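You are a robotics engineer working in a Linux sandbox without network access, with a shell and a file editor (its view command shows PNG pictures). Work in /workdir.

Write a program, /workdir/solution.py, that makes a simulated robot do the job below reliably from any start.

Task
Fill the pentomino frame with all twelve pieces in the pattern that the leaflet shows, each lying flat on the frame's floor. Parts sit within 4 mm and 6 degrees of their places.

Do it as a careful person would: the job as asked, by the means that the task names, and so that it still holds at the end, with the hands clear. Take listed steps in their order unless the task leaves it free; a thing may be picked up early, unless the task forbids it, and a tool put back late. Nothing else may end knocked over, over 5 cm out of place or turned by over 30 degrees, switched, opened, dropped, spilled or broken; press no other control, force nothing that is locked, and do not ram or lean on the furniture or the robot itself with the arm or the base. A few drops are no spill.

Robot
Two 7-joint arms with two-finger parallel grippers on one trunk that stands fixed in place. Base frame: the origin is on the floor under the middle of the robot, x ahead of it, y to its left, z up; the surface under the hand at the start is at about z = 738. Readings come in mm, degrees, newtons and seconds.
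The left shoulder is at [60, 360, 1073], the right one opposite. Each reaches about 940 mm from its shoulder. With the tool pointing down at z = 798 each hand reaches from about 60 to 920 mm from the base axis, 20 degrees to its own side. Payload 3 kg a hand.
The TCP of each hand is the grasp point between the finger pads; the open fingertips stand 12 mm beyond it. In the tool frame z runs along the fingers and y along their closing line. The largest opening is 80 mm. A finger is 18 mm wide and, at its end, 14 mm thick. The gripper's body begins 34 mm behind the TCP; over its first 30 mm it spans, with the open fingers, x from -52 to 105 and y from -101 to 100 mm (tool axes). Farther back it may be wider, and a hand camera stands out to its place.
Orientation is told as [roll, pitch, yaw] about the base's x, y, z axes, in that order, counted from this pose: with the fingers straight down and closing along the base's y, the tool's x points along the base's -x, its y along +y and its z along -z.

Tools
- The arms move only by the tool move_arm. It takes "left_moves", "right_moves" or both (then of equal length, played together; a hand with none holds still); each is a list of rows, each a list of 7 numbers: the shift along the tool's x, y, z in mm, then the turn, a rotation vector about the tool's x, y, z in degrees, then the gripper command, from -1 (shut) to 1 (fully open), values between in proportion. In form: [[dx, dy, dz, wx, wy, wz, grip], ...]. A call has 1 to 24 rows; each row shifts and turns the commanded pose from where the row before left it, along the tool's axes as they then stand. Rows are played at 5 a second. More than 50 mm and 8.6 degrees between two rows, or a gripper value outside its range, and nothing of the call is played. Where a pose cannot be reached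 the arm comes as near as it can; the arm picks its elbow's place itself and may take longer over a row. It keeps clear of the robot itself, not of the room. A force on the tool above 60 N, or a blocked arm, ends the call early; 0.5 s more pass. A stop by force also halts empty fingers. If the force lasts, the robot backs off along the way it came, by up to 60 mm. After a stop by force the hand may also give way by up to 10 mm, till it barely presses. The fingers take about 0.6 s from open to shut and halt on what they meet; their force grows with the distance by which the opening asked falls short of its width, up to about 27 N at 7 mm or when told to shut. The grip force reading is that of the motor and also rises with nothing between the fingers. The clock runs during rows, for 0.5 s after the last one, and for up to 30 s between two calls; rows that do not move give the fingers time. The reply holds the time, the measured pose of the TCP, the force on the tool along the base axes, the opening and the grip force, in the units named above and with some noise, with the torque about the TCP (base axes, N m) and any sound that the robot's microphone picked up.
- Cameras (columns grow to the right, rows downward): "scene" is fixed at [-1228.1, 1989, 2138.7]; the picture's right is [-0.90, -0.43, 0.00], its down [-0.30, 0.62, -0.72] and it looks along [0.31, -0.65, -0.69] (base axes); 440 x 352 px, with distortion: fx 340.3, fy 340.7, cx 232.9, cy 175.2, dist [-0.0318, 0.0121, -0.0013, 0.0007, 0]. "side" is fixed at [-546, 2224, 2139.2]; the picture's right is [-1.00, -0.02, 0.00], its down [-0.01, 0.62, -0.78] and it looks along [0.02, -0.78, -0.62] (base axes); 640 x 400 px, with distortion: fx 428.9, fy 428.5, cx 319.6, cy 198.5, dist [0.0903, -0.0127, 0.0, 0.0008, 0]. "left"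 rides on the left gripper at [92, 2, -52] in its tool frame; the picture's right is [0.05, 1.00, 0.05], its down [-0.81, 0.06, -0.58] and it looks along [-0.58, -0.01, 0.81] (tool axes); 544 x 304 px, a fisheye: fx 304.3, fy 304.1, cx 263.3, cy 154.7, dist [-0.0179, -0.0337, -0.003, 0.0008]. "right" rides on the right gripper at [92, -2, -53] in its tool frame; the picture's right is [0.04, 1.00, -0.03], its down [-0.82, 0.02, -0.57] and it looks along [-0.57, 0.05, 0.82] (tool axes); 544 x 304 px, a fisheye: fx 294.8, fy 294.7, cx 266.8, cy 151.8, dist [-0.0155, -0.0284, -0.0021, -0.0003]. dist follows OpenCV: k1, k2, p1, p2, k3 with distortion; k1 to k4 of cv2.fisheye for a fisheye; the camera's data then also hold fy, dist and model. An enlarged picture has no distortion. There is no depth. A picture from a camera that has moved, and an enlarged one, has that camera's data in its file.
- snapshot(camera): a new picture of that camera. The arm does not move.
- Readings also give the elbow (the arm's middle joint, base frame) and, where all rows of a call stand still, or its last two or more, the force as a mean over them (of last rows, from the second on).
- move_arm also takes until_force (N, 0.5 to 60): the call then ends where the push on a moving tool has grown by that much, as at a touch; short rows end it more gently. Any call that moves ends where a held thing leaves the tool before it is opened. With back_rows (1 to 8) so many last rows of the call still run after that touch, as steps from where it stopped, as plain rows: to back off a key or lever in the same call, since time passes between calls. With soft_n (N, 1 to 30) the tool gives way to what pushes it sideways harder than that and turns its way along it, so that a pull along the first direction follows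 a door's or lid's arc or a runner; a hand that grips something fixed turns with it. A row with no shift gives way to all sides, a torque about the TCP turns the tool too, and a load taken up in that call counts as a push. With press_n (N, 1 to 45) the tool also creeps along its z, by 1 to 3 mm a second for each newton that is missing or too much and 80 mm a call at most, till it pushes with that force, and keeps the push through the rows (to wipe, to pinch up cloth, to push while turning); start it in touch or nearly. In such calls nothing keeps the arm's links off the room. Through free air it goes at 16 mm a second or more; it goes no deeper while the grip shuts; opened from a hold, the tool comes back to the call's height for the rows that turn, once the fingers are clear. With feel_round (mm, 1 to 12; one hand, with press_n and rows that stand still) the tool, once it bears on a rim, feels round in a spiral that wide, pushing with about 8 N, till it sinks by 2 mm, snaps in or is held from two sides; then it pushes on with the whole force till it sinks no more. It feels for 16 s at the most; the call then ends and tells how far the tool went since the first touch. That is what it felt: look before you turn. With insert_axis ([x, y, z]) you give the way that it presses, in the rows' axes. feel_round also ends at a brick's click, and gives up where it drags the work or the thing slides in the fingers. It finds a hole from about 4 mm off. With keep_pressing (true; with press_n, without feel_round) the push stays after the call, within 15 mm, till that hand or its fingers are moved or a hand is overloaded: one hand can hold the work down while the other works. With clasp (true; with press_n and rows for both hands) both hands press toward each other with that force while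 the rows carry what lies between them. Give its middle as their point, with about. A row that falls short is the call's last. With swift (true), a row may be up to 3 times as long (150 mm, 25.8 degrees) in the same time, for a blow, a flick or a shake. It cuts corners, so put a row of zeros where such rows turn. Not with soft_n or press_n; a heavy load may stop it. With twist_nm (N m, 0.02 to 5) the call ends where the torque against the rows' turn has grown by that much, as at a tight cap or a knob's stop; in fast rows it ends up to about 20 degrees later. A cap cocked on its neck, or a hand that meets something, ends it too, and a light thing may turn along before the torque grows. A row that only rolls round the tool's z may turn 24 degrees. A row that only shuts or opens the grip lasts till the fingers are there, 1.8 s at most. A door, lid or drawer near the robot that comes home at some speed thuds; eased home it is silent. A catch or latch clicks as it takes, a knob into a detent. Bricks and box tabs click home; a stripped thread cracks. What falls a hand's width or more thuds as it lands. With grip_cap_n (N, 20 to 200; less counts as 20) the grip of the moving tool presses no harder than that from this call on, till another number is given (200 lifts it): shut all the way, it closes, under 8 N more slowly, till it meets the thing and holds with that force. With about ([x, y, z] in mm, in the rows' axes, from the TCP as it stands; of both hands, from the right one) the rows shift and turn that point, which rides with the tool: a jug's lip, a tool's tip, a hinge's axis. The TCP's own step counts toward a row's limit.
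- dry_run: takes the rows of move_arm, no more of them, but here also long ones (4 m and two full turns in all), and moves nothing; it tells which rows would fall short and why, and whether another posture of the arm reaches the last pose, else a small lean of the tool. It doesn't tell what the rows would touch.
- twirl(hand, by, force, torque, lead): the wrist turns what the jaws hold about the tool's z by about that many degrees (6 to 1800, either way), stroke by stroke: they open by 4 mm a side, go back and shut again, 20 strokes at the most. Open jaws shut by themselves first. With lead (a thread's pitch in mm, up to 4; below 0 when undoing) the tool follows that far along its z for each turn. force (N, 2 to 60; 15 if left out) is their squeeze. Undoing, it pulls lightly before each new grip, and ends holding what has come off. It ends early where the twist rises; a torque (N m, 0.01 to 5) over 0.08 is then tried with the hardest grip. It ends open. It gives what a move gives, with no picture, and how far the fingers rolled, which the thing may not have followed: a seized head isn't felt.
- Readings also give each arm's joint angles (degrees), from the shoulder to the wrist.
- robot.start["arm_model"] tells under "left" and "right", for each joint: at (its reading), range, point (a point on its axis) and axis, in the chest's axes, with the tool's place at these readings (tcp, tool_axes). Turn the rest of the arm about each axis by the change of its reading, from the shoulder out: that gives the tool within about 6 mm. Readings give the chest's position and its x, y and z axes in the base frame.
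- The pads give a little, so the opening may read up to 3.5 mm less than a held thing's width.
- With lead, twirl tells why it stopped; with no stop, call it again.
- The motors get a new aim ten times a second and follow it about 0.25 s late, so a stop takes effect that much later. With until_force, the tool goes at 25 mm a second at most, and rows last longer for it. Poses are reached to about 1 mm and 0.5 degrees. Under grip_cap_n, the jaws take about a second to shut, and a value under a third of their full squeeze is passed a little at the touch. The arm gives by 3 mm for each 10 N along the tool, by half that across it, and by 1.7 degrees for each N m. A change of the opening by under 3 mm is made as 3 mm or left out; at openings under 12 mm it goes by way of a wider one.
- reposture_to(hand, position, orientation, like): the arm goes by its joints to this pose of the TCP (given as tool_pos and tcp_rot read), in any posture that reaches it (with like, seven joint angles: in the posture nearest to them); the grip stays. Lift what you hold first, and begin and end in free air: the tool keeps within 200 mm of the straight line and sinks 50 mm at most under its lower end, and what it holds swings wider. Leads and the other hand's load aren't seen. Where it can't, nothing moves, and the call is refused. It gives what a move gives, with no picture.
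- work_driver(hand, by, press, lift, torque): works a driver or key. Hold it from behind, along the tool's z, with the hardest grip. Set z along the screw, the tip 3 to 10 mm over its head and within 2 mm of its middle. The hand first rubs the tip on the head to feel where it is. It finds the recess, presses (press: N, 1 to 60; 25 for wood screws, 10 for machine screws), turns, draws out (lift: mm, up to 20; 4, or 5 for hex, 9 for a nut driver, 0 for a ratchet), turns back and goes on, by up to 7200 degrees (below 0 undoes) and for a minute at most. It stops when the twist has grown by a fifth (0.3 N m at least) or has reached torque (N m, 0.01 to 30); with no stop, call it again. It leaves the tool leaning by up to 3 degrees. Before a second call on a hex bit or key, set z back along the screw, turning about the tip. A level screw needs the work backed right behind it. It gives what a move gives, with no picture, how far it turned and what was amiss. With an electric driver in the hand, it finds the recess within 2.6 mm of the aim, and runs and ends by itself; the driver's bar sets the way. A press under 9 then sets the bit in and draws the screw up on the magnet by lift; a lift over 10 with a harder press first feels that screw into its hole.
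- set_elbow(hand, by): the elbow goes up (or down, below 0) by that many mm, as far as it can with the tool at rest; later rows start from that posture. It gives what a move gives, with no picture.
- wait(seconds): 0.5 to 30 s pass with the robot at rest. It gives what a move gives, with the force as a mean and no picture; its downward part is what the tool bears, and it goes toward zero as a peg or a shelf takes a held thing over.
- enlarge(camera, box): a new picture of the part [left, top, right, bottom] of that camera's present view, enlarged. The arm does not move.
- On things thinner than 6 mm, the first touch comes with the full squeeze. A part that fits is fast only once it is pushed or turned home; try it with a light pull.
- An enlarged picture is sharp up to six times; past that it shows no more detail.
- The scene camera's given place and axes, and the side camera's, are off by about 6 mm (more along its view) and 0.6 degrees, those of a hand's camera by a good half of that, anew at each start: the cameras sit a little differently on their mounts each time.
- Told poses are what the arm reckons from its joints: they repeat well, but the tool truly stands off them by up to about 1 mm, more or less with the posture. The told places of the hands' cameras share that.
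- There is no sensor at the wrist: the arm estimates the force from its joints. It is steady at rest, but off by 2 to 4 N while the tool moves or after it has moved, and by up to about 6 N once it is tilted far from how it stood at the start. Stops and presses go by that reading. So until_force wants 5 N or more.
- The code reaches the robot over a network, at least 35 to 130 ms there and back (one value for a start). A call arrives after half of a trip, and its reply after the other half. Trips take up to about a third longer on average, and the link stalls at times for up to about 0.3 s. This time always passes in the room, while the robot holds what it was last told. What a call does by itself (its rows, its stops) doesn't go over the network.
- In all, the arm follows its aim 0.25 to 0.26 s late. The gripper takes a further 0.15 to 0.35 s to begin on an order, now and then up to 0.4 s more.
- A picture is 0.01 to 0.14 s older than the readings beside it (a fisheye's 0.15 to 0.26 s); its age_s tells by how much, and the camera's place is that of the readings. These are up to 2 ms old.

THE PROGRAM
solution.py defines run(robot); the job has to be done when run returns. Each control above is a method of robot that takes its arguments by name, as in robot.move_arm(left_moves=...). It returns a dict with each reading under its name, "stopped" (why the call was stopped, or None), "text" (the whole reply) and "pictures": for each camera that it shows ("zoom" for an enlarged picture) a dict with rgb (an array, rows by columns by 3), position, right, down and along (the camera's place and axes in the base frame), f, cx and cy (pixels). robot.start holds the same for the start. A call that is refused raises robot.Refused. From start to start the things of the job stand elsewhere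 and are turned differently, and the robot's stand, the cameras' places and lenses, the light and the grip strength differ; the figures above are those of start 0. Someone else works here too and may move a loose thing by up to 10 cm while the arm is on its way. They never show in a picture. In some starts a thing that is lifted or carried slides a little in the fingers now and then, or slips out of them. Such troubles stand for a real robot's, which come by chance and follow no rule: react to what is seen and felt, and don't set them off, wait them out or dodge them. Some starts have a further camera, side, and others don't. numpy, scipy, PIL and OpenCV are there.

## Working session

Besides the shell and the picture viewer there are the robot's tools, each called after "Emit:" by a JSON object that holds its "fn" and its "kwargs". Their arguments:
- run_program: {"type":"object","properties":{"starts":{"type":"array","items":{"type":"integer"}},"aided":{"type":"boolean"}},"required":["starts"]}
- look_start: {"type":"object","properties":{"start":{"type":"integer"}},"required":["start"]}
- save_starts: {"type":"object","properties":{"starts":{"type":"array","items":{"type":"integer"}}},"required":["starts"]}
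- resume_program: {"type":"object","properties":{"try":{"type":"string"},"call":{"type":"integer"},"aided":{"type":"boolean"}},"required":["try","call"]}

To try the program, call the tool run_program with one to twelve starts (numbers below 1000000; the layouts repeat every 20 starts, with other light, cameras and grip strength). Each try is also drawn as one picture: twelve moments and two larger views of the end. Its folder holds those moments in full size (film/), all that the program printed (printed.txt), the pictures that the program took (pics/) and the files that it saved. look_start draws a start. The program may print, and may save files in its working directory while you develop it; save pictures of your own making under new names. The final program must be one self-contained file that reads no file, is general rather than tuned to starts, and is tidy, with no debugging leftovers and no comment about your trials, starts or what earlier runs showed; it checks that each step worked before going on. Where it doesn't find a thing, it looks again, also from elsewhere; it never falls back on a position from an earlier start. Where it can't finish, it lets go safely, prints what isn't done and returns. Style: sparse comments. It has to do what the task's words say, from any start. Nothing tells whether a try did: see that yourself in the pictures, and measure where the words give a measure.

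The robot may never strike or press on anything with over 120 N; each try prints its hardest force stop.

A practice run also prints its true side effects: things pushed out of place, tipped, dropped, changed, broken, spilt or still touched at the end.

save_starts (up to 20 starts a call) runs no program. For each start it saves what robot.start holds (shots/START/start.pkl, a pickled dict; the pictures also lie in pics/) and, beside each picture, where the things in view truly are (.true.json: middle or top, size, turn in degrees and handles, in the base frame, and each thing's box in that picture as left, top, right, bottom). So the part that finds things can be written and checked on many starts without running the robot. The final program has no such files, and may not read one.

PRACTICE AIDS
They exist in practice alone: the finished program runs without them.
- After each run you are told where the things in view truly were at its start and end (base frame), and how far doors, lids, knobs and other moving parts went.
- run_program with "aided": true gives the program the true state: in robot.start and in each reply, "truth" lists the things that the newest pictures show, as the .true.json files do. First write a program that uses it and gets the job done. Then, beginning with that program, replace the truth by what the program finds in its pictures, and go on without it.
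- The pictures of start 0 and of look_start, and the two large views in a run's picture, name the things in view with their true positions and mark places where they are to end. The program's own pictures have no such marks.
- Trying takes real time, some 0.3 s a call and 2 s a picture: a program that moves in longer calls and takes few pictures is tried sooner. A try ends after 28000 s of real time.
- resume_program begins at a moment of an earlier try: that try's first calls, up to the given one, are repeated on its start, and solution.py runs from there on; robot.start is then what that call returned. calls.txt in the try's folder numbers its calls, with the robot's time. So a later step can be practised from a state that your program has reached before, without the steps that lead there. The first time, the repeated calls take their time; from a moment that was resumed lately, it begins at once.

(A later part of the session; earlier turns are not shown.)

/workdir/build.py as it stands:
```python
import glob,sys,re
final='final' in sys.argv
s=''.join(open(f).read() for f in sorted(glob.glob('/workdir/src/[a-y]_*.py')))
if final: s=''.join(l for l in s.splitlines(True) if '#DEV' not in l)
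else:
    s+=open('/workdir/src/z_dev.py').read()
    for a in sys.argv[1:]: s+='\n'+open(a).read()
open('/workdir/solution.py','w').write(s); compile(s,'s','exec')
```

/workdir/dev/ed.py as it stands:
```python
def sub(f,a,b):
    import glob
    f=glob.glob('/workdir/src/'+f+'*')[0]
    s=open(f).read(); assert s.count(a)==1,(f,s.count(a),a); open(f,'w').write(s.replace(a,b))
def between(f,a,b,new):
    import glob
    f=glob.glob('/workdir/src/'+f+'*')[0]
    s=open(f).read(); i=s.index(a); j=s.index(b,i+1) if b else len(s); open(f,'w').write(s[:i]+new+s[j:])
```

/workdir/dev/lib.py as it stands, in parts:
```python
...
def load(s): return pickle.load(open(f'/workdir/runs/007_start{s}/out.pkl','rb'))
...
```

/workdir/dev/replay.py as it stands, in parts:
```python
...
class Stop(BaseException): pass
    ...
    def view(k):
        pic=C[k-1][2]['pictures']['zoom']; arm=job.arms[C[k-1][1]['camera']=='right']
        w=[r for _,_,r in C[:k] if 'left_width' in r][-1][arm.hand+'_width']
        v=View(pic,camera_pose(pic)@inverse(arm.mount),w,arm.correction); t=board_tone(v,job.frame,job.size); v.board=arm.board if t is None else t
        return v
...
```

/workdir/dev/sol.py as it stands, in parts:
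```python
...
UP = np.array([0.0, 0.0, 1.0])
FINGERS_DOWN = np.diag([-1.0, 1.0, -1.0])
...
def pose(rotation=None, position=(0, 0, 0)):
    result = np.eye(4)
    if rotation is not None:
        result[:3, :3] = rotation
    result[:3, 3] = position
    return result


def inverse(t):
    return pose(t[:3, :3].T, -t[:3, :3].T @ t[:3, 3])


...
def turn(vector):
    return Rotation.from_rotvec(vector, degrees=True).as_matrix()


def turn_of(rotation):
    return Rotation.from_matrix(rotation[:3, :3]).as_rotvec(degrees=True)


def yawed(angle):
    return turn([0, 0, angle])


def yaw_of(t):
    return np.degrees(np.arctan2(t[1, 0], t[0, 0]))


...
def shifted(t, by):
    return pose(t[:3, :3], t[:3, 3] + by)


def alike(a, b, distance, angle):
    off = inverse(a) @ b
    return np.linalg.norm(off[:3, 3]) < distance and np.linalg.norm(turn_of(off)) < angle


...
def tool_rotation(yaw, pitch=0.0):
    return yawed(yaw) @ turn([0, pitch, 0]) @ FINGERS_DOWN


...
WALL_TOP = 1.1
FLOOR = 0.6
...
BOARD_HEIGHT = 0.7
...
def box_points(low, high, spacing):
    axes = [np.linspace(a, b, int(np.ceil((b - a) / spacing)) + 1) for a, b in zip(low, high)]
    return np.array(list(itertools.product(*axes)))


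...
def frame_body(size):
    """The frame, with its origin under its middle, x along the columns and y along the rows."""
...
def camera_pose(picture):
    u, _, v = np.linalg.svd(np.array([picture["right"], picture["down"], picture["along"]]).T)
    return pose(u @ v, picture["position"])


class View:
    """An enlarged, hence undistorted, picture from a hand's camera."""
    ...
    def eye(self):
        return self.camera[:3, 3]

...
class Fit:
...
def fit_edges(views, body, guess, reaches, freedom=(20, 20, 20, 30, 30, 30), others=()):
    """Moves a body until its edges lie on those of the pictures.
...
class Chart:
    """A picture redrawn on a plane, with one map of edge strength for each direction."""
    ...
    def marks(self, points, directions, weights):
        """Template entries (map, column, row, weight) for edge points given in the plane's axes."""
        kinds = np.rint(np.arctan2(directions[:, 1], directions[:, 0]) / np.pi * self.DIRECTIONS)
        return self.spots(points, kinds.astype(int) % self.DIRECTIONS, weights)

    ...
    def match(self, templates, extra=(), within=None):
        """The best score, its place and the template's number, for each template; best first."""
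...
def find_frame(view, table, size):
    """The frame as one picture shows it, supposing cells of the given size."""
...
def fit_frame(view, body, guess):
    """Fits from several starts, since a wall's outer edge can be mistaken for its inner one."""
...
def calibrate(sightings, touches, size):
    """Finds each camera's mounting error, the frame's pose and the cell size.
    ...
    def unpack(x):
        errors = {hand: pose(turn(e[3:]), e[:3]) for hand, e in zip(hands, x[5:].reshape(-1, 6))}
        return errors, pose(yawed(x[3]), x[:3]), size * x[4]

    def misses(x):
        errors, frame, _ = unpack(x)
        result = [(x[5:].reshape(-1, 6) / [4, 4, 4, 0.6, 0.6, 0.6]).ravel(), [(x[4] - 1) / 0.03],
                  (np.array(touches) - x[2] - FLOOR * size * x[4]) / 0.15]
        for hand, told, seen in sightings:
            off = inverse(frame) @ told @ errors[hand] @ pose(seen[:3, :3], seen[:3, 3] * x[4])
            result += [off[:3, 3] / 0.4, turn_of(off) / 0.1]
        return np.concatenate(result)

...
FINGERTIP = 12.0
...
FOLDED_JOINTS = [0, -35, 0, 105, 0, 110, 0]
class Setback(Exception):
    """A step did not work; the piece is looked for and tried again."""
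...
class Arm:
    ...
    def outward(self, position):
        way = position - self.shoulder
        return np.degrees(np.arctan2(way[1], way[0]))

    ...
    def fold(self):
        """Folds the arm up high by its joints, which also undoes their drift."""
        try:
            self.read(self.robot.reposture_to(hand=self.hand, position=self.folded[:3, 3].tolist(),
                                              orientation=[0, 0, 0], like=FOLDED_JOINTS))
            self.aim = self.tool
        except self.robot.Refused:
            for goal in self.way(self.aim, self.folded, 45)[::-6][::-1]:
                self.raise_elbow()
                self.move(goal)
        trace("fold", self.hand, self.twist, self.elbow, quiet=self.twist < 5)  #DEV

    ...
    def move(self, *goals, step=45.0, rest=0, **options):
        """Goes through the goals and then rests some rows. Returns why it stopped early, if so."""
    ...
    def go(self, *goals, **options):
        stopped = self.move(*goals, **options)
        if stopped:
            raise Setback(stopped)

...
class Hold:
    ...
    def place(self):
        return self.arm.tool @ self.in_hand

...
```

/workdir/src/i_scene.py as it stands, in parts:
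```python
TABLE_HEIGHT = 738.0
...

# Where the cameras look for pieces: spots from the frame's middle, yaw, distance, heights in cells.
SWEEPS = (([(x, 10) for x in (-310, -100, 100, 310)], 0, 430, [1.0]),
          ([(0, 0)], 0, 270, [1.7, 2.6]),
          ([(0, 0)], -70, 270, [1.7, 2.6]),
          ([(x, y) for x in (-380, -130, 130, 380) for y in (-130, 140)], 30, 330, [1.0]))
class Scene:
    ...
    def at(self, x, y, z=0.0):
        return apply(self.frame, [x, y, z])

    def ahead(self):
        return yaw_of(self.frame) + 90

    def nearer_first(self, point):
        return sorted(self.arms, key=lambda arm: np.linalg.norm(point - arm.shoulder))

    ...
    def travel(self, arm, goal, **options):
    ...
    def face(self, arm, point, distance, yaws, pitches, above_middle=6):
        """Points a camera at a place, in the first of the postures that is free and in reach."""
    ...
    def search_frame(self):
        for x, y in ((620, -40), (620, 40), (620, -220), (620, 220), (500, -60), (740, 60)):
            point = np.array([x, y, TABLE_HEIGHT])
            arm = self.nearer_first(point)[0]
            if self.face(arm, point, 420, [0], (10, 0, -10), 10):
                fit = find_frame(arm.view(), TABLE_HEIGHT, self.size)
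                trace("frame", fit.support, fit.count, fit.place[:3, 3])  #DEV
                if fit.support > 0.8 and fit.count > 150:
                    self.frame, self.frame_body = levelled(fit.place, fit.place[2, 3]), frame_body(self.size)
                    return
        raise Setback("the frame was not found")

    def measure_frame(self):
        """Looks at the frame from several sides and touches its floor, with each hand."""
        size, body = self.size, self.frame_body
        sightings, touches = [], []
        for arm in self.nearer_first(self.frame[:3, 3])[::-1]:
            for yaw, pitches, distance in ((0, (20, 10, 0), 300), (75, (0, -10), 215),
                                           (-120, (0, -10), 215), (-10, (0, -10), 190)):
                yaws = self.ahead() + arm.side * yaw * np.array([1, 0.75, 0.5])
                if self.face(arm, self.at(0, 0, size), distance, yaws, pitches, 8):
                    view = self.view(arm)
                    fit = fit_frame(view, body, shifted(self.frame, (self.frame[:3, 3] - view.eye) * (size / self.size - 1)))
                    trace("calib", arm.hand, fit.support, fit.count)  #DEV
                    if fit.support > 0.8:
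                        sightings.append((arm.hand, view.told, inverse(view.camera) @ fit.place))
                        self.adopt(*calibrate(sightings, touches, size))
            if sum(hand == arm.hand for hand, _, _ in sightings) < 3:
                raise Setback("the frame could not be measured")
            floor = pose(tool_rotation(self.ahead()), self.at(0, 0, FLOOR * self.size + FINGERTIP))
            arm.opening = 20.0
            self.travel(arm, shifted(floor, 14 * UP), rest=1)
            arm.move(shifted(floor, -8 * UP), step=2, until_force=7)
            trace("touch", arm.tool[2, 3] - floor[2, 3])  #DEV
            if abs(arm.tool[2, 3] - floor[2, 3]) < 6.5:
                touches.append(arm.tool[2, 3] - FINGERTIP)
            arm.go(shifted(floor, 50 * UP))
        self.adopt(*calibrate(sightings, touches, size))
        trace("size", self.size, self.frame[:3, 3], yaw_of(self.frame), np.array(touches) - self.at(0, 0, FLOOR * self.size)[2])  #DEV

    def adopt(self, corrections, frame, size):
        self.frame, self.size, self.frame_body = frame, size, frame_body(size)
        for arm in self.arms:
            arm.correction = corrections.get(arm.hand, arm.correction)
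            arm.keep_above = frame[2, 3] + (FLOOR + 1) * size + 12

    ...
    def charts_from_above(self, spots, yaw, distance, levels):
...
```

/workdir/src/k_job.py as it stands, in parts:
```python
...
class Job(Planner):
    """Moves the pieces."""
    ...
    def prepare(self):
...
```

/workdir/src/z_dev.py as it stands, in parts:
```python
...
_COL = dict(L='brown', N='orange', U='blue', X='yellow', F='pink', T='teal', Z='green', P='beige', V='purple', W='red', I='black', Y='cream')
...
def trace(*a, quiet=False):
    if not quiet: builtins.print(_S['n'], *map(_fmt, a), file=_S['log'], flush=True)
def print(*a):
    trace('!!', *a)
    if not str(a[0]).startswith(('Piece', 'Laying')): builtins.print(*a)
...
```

View /workdir/dev/o.png

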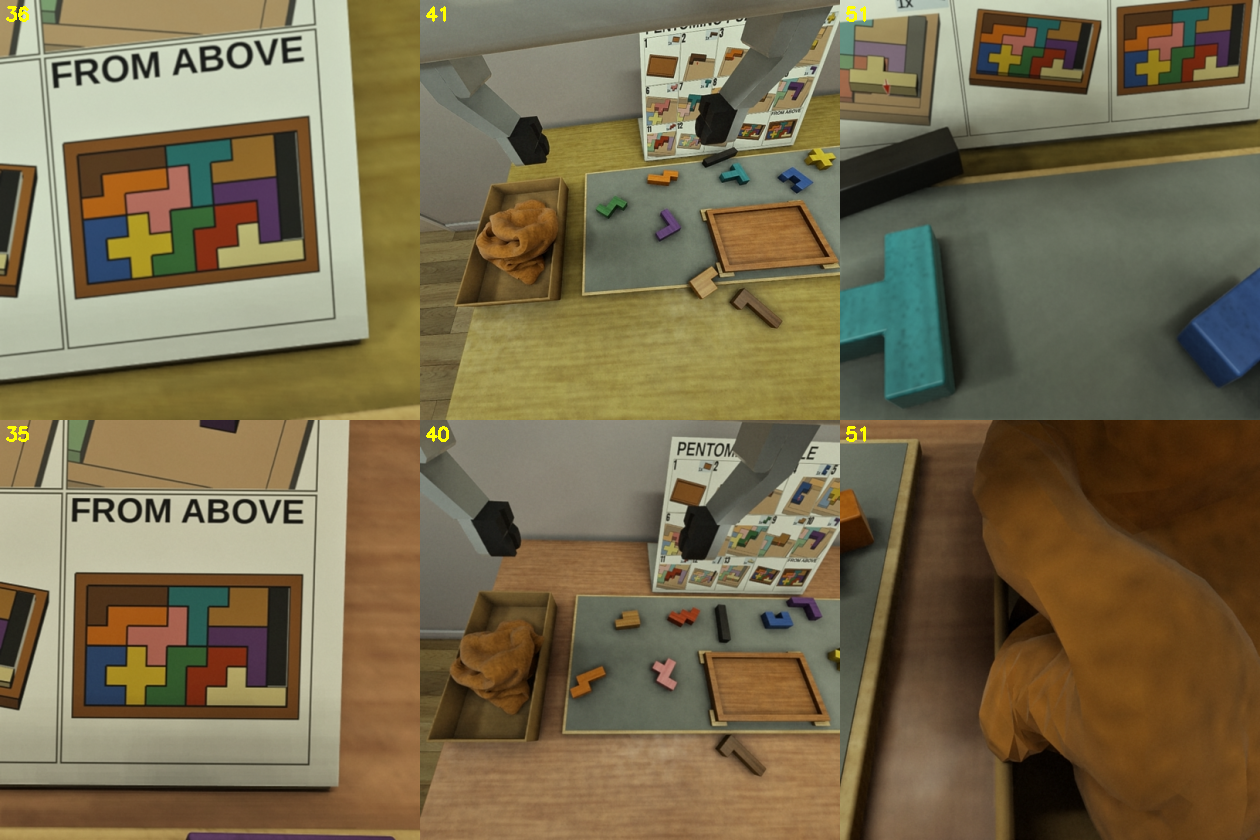

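```bash
cd /workdir/dev && python3 - <<'E'
from ed import *
between('d_','def fit_frame(view','def calibrate(','''def fit_frame(view, body, guess):
    """Fits from several starts, since a wall's outer edge can be mistaken for its inner one."""
    best = Fit(guess)
    for spread in (7, 11, 5):
        around = best.place
        for nudge in sorted(box_points([-1, -1, -1], [1, 1, 1], 1), key=np.linalg.norm)[:19]:
            if best.support < 0.94:
                fit = fit_edges([view], body, around @ pose(None, spread * nudge), (6, 4, 3, 2, 1), (20, 20, 20, 0.2, 0.2, 5))
                best = max(best, fit, key=by_support)
    return fit_edges([view], body, best.place, (1.5, 1, 1))


''')
E
cat > t4.py <<'E'
from replay import *
# frame fits from deliberately poor guesses
rng=np.random.default_rng(0)
for d in sorted(glob.glob('/workdir/runs/011*')):
    st,C=pickle.load(open(d+'/rec.pkl','rb')); L=[l.split() for l in open(d+'/log.txt')]
    s=[l for l in L if l[1]=='size'][0]; p=float(s[2]); F=pose(yawed(float(s[6])),[float(x.strip('[]')) for x in s[3:6]]); body=frame_body(p); out=[]; t=time.time()
    for l in L:
        if l[1]=='calib':
            pic=C[int(l[0])-1][2]['pictures']['zoom']
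            class R: start=st
            a=Arm(R,l[2]); v=View(pic,camera_pose(pic)@inverse(a.mount),80,np.eye(4))
            out.append(min(fit_frame(v,body,shifted(F,rng.normal(0,6,3))).support for _ in range(3)))
    print(d[-4:],np.array(out),'%.1f'%((time.time()-t)/24))
E
python3 t4.py
```

```text
1001 [0.9  0.99 0.83 0.97 0.95 0.99 0.97 0.97] 0.6
1002 [0.97 0.99 0.99 0.99 0.95 0.98 0.97 0.78] 0.3
1003 [0.97 0.86 0.87 0.99 0.98 0.87 0.99 0.99] 0.6
1005 [0.8  0.99 0.86 0.97 0.92 0.98 0.98 0.97] 0.7
1009 [0.99 0.86 0.99 0.99 0.99 0.97 0.95] 0.4
1011 [0.97 0.99 0.98 0.98 0.94 0.98 0.86 0.96] 0.6
1015 [0.93 0.99 0.97 0.99 0.98 0.97 0.81 0.95] 0.6
1017 [0.85 0.86 0.98 0.92 0.88 0.96 0.97] 0.8
```

```bash
cd /workdir/dev && python3 - <<'E'
from ed import *
between('d_','def find_frame(view','def calibrate(','''def find_frame(view, size, guess, half, yaws):
    """The frame as one picture shows it on a chart round a guess, supposing cells of the given size."""
    body, top = frame_body(size), UP * WALL_TOP * size
    chart = Chart(view, pose(None, guess[:3, 3] + top), half, max(half) / 100)
    rim = np.flatnonzero(body.trust == 1)[::3]
    points, directions = body.points[rim], np.cross(body.first, body.second)[rim]
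    choices = list(itertools.product([yawed(yaw_of(guess) + yaw) for yaw in yaws], np.arange(0.9, 1.11, 0.02)))
    templates = [chart.marks(scale * points @ r.T, directions @ r.T, 1 / len(rim)) for r, scale in choices]
    best = Fit(guess)
    for _, point, number in chart.match(templates)[:20]:
        if best.support < 0.95:
            rotation, scale = choices[number]
            start = pose(rotation, view.eye + (point - view.eye) / scale - top)
            best = max(best, fit_edges([view], body, start, (5, 3, 2, 1), (20, 20, 20, 0.2, 0.2, 5)), key=by_support)
    return fit_edges([view], body, best.place, (1.5, 1, 1))


''')
E
sed -i 's/fit_frame(v,body,shifted(F,rng.normal(0,6,3)))/find_frame(v,p,shifted(F,rng.normal(0,6,3))@pose(yawed(rng.normal(0,1))),(150,170),(-2,0,2))/' t4.py; python3 t4.py
cat > t5.py <<'E'
from replay import *
for d in sorted(glob.glob('/workdir/runs/01*')):
    st,C=pickle.load(open(d+'/rec.pkl','rb')); L=[l.split() for l in open(d+'/log.txt')]
    l=[l for l in L if l[1]=='frame'][0]; nm,k,r=C[int(l[0])-1]; pic=r['pictures']['zoom']; t=time.time()
    class R: start=st
    a=Arm(R,k['camera']); v=View(pic,camera_pose(pic)@inverse(a.mount),80,np.eye(4))
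    f=find_frame(v,19.3,pose(yawed(-90),[620,-40,738+13.5]),(220,320),range(-30,31,2)); print(d[-9:],'%.2f'%f.support,f.place[:3,3],*l[2:],'%.1f'%(time.time()-t))
E
python3 t5.py
```

```text
1001 [0.9  0.99 0.99 0.97 0.95 0.99 0.97 0.97] 0.2
1002 [0.97 0.99 0.99 0.99 0.95 0.98 0.97 0.95] 0.1
1003 [0.97 0.99 0.97 0.88 0.98 0.99 0.99 0.99] 0.2
1005 [0.98 0.99 0.98 0.97 0.92 0.98 0.98 0.97] 0.2
1009 [0.99 0.98 0.99 0.99 0.99 0.97 0.95] 0.1
1011 [0.97 0.99 0.98 0.98 0.94 0.98 0.98 0.96] 0.2
1015 [0.93 0.99 0.97 0.99 0.98 0.97 0.98 0.95] 0.3
1017 [0.99 0.99 0.98 0.92 0.99 0.96 0.97] 0.2
0_start12 0.94 [ 655.45 -102.98  753.39] 0.94 222.20 [655.45 -102.98 753.39] 0.7
0_start13 0.94 [622.31  38.36 743.42] 0.94 222.25 [622.31 38.36 743.42] 0.7
0_start17 0.89 [644.06 -66.89 751.13] 0.89 222.25 [644.06 -66.89 751.13] 0.7
0_start18 0.94 [581.4  -35.64 739.53] 0.94 228.00 [581.41 -35.63 739.53] 0.7
10_start2 0.93 [631.53 -40.29 760.96] 0.93 222.25 [631.53 -40.29 760.97] 0.8
10_start4 0.99 [ 648.32 -157.46  743.11] 0.99 195.25 [648.32 -157.46 743.11] 0.3
start1001 0.96 [ 623.07 -123.78  751.93] 0.96 222.25 [623.07 -123.78 751.93] 0.3
start1002 0.89 [632.02 -37.17 749.97] 0.89 222.25 [632.02 -37.17 749.97] 0.7
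start1003 0.96 [ 613.06 -154.39  776.  ] 0.96 217.00 [613.06 -154.39 776.00] 0.3
start1005 0.93 [627.29  -3.02 736.61] 0.93 222.25 [627.29 -3.02 736.61] 0.7
start1009 0.90 [ 621.92 -127.2   754.97] 0.90 222.25 [621.92 -127.20 754.97] 0.7
start1011 0.92 [647.99 -89.74 760.99] 0.92 222.25 [647.99 -89.74 760.99] 0.7
start1015 0.90 [626.31 -46.85 736.15] 0.90 222.25 [626.31 -46.85 736.15] 0.7
start1017 0.97 [646.83 -67.02 749.38] 0.97 222.20 [646.83 -67.02 749.38] 0.3
```

```bash
cd /workdir/dev && python3 - <<'E'
from ed import *
sub('i_','''                fit = find_frame(arm.view(), TABLE_HEIGHT, self.size)
''','''                guess = pose(yawed(-90), point + UP * BOARD_HEIGHT * self.size)
                fit = find_frame(arm.view(), self.size, guess, (220, 320), range(-30, 31, 2))
''')
between('i_','    def measure_frame(self):','    def adopt(self','''    def measure_frame(self):
        """Looks at the frame from several sides and touches its floor, with each hand."""
        size, sightings, touches = self.size, [], []
        for arm in self.nearer_first(self.frame[:3, 3])[::-1]:
            for yaw, pitches, distance in FRAME_VIEWS:
                yaws = self.ahead() + arm.side * yaw * np.array([1, 0.75, 0.5])
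                enough = sum(hand == arm.hand for hand, _, _ in sightings) >= 4
                if not enough and self.face(arm, self.at(0, 0, size), distance, yaws, pitches, 8):
                    view = self.view(arm)
                    fit = find_frame(view, size, self.frame, (150, 170), (-2, 0, 2))
                    trace("calib", arm.hand, fit.support, fit.count)  #DEV
                    if fit.support > 0.88:
                        sightings.append((arm.hand, view.told, inverse(view.camera) @ fit.place))
                        self.adopt(*calibrate(sightings, touches, size))
            if sum(hand == arm.hand for hand, _, _ in sightings) < 3:
                raise Setback("the frame could not be measured")
            floor = pose(tool_rotation(self.ahead()), self.at(0, 0, FLOOR * self.size + FINGERTIP))
            arm.opening = 20.0
            self.travel(arm, shifted(floor, 20 * UP), rest=1)
            arm.move(shifted(floor, -16 * UP), step=2, until_force=7)
            trace("touch", arm.tool[2, 3] - floor[2, 3])  #DEV
            if abs(arm.tool[2, 3] - floor[2, 3]) > 14:
                raise Setback("the frame's floor was not felt")
            touches.append(arm.tool[2, 3] - FINGERTIP)
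            self.adopt(*calibrate(sightings, touches, size))
            arm.go(shifted(floor, 50 * UP))
        trace("size", self.size, self.frame[:3, 3], yaw_of(self.frame), np.array(touches) - self.at(0, 0, FLOOR * self.size)[2])  #DEV
        if np.ptp(touches) > 2.5:
            raise Setback("the hands felt the frame's floor at different heights")

''')
sub('i_','''# Where the cameras look for pieces''','''# How the cameras look at the empty frame: yaw, pitches, distance.
FRAME_VIEWS = ((0, (20, 10, 0), 300), (75, (0, -10), 215), (-120, (0, -10), 215), (-10, (0, -10), 190),
               (-65, (0, -10), 240), (35, (-10, 0), 260))

# Where the cameras look for pieces''')
between('d_','    def misses(x):',None,'''    def offsets(x):
        errors, frame, _ = unpack(x)
        return [inverse(frame) @ told @ errors[hand] @ pose(seen[:3, :3], seen[:3, 3] * x[4])
                for hand, told, seen in sightings]

    def misses(x):
        return np.concatenate([(x[5:].reshape(-1, 6) / [4, 4, 4, 0.6, 0.6, 0.6]).ravel(), [(x[4] - 1) / 0.03],
                               (np.array(touches) - x[2] - FLOOR * size * x[4]) / 0.15,
                               *[np.r_[off[:3, 3] / 0.4, turn_of(off) / 0.1] for off in offsets(x)]])

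    start = np.r_[first[:3, 3], yaw_of(first), 1.0, np.zeros(6 * len(hands))]
    best = least_squares(misses, start, loss="soft_l1", f_scale=2.0, x_scale="jac").x
    strays = [np.linalg.norm(off[:3, 3]) for off in offsets(best)]
    trace("strays", np.array(strays), quiet=max(strays) < 1.5)  #DEV
    if max(strays) > 2.5 and len(sightings) > 3:
        return calibrate([s for s, stray in zip(sightings, strays) if stray < max(strays)], touches, size)
    return unpack(best)

''')
sub('g_','''                                              orientation=[0, 0, 0], like=FOLDED_JOINTS))
            self.aim = self.tool
''','''                                              orientation=[0, 0, 0], like=FOLDED_JOINTS))
            self.aim = self.folded if alike(self.folded, self.tool, 3, 1.5) else self.tool
''')
E
grep -h -B3 "fell short" ../runs/011_start10{03,11,17,09}/log.txt | grep -v "found\|seat\|^--" | cut -c1-160 | head -40
cat > t6.py <<'E'
from lib import *
# how well does the sum of rows after a fold predict the reading?
for d in sorted(glob.glob('/workdir/runs/011*'))[:5:2]:
    st,C=pickle.load(open(d+'/rec.pkl','rb')); cmd={}; E=[]
    for nm,k,r in C:
        rd=lambda h:pose(Rotation.from_euler('xyz',r[h+'_tcp_rot'],degrees=True).as_matrix()@FINGERS_DOWN,r[h+'_tool_pos'])
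        if nm=='reposture_to': cmd[k['hand']]=[pose(FINGERS_DOWN,k['position']),rd(k['hand'])]
        if nm=='move_arm':
            h='left' if 'left_moves' in k else 'right'
            if h in cmd and not r['stopped']:
                e=[]
                for T in cmd.pop(h):
                    for row in k[h+'_moves']: T=T@pose(turn(row[3:6]),row[:3])
                    e.append(np.linalg.norm((T-rd(h))[:3,3]))
                E.append(e)
    print(np.round(np.array(E).T[:,:20],1))
E
python3 t6.py
```

```text
198 reg 0.99 [0.11 0.27 -0.23 -0.01 0.06 -0.03]
200 !! Piece F: the arm fell short of its pose
218 close T right 0.98 (746 68 768) yaw 105 tilt 0
221 !! Piece T: the arm fell short of its pose
3 frame 0.97 222.20 [646.83 -67.02 749.38]
5 !! Getting ready failed: the arm fell short of its pose
8 frame 0.96 222.20 [646.30 -67.16 749.84]
10 !! Getting ready failed: the arm fell short of its pose
3 frame 0.90 222.25 [621.92 -127.20 754.97]
5 !! Getting ready failed: the arm fell short of its pose
8 frame 0.91 222.25 [622.01 -127.09 755.48]
10 !! Getting ready failed: the arm fell short of its pose
56 !! Piece L: the arm fell short of its pose
85 !! Piece L: the arm fell short of its pose
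622 push right [638.76 -149.08 782.71] [1.50 8.36 -0.00] lean 0.00
628 reg 0.98 [-1.01 0.21 1.54 -0.11 -0.07 0.05]
630 !! Piece F: the arm fell short of its pose
1272 !! Piece V: the arm fell short of its pose
[[0.5 1.3 0.6 0.3 0.9 1.5 2.9 0.9]
 [3.7 1.9 2.5 1.5 3.3 1.  1.1 1.2]]
[[0.9 1.  1.8 0.3 0.8 1.7 0.4 0.6 1.6 1.7 1.4 0.3 0.6 0.3 0.8 2.9 3.  0.4 1.  0.3]
 [0.9 0.9 1.3 1.5 1.2 1.  1.4 3.3 0.4 1.4 4.4 1.1 1.6 1.7 2.  3.9 0.9 1.8 1.6 1.7]]
[[0.9 0.5 0.9 0.5 0.8 0.6 2.1 1.  0.6 0.3 0.7 0.7 1.1 0.9 0.4 0.4 1.2 1.  0.6 0.2]
 [4.5 1.  4.5 1.9 3.6 1.9 1.7 0.9 4.6 1.9 2.3 1.  0.4 0.9 5.4 2.8 1.7 0.6 3.1 2.6]]
```

```bash
cd /workdir/dev && python3 - <<'E'
from ed import *
between('g_','        if not alike(poses[-1], self.tool, 4, 2.5):','    def go(self','''        length = np.linalg.norm((poses[-1] - poses[0])[:3, 3])
        if not alike(poses[-1], self.tool, 4 + 0.008 * length, 2.5):
            self.aim = self.tool
            return "the arm fell short of its pose"
        # The commanded pose is not reported, so the estimate of it follows the readings.
        off = inverse(poses[-1]) @ self.tool
        self.aim = poses[-1] @ pose(turn(0.15 * turn_of(off)), min(0.15 + length / 700, 0.8) * off[:3, 3])
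        return None

''')
E
cat > probe_survey.py <<'E'
def _test(robot):
    job = Job(robot); job.prepare(); out = []
    for sweep in SWEEPS:
        out.append([(c.view, c.plane, c.half * c.step) for c in job.charts_from_above(*sweep)])
    T = {t['name']: t for r in [robot.start] + [c[2] for c in robot.calls] for t in r.get('truth', [])}
    close = []
    for p in job.pieces:
        t = T.get(_COL[p.name] + ' pentomino')
        if t and (p.name in 'LPIY' or t['centre'][2] < job.frame[2, 3] + 7):
            pt = np.array(t['centre']); arm = job.nearer_first(pt)[0]
            if any(job.face(arm, pt, d, (job.ahead() + 40, arm.outward(pt)), (0, -12, -24), 3) for d in (160, 210, 270)):
                close.append((p.name, job.view(arm, pt + box_points([-62, -62, 0], [62, 62, 0], 200))))
    def pack(v): return {**v.__dict__, 'rgb': v.rgb.astype(np.uint8)}
    pickle.dump(dict(T=T, frame=job.frame, size=job.size, leaflet=job.leaflet, start=robot.start, pieces=[(p.name, p.cells, p.tone) for p in job.pieces],
                     sweeps=[[(pack(v), pl, h) for v, pl, h in s] for s in out], close=[(n, pack(v)) for n, v in close]), open('survey.pkl', 'wb'))
    robot.calls.clear()
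E
cd .. && python3 build.py dev/probe_survey.py
```

```text
(no output)
```

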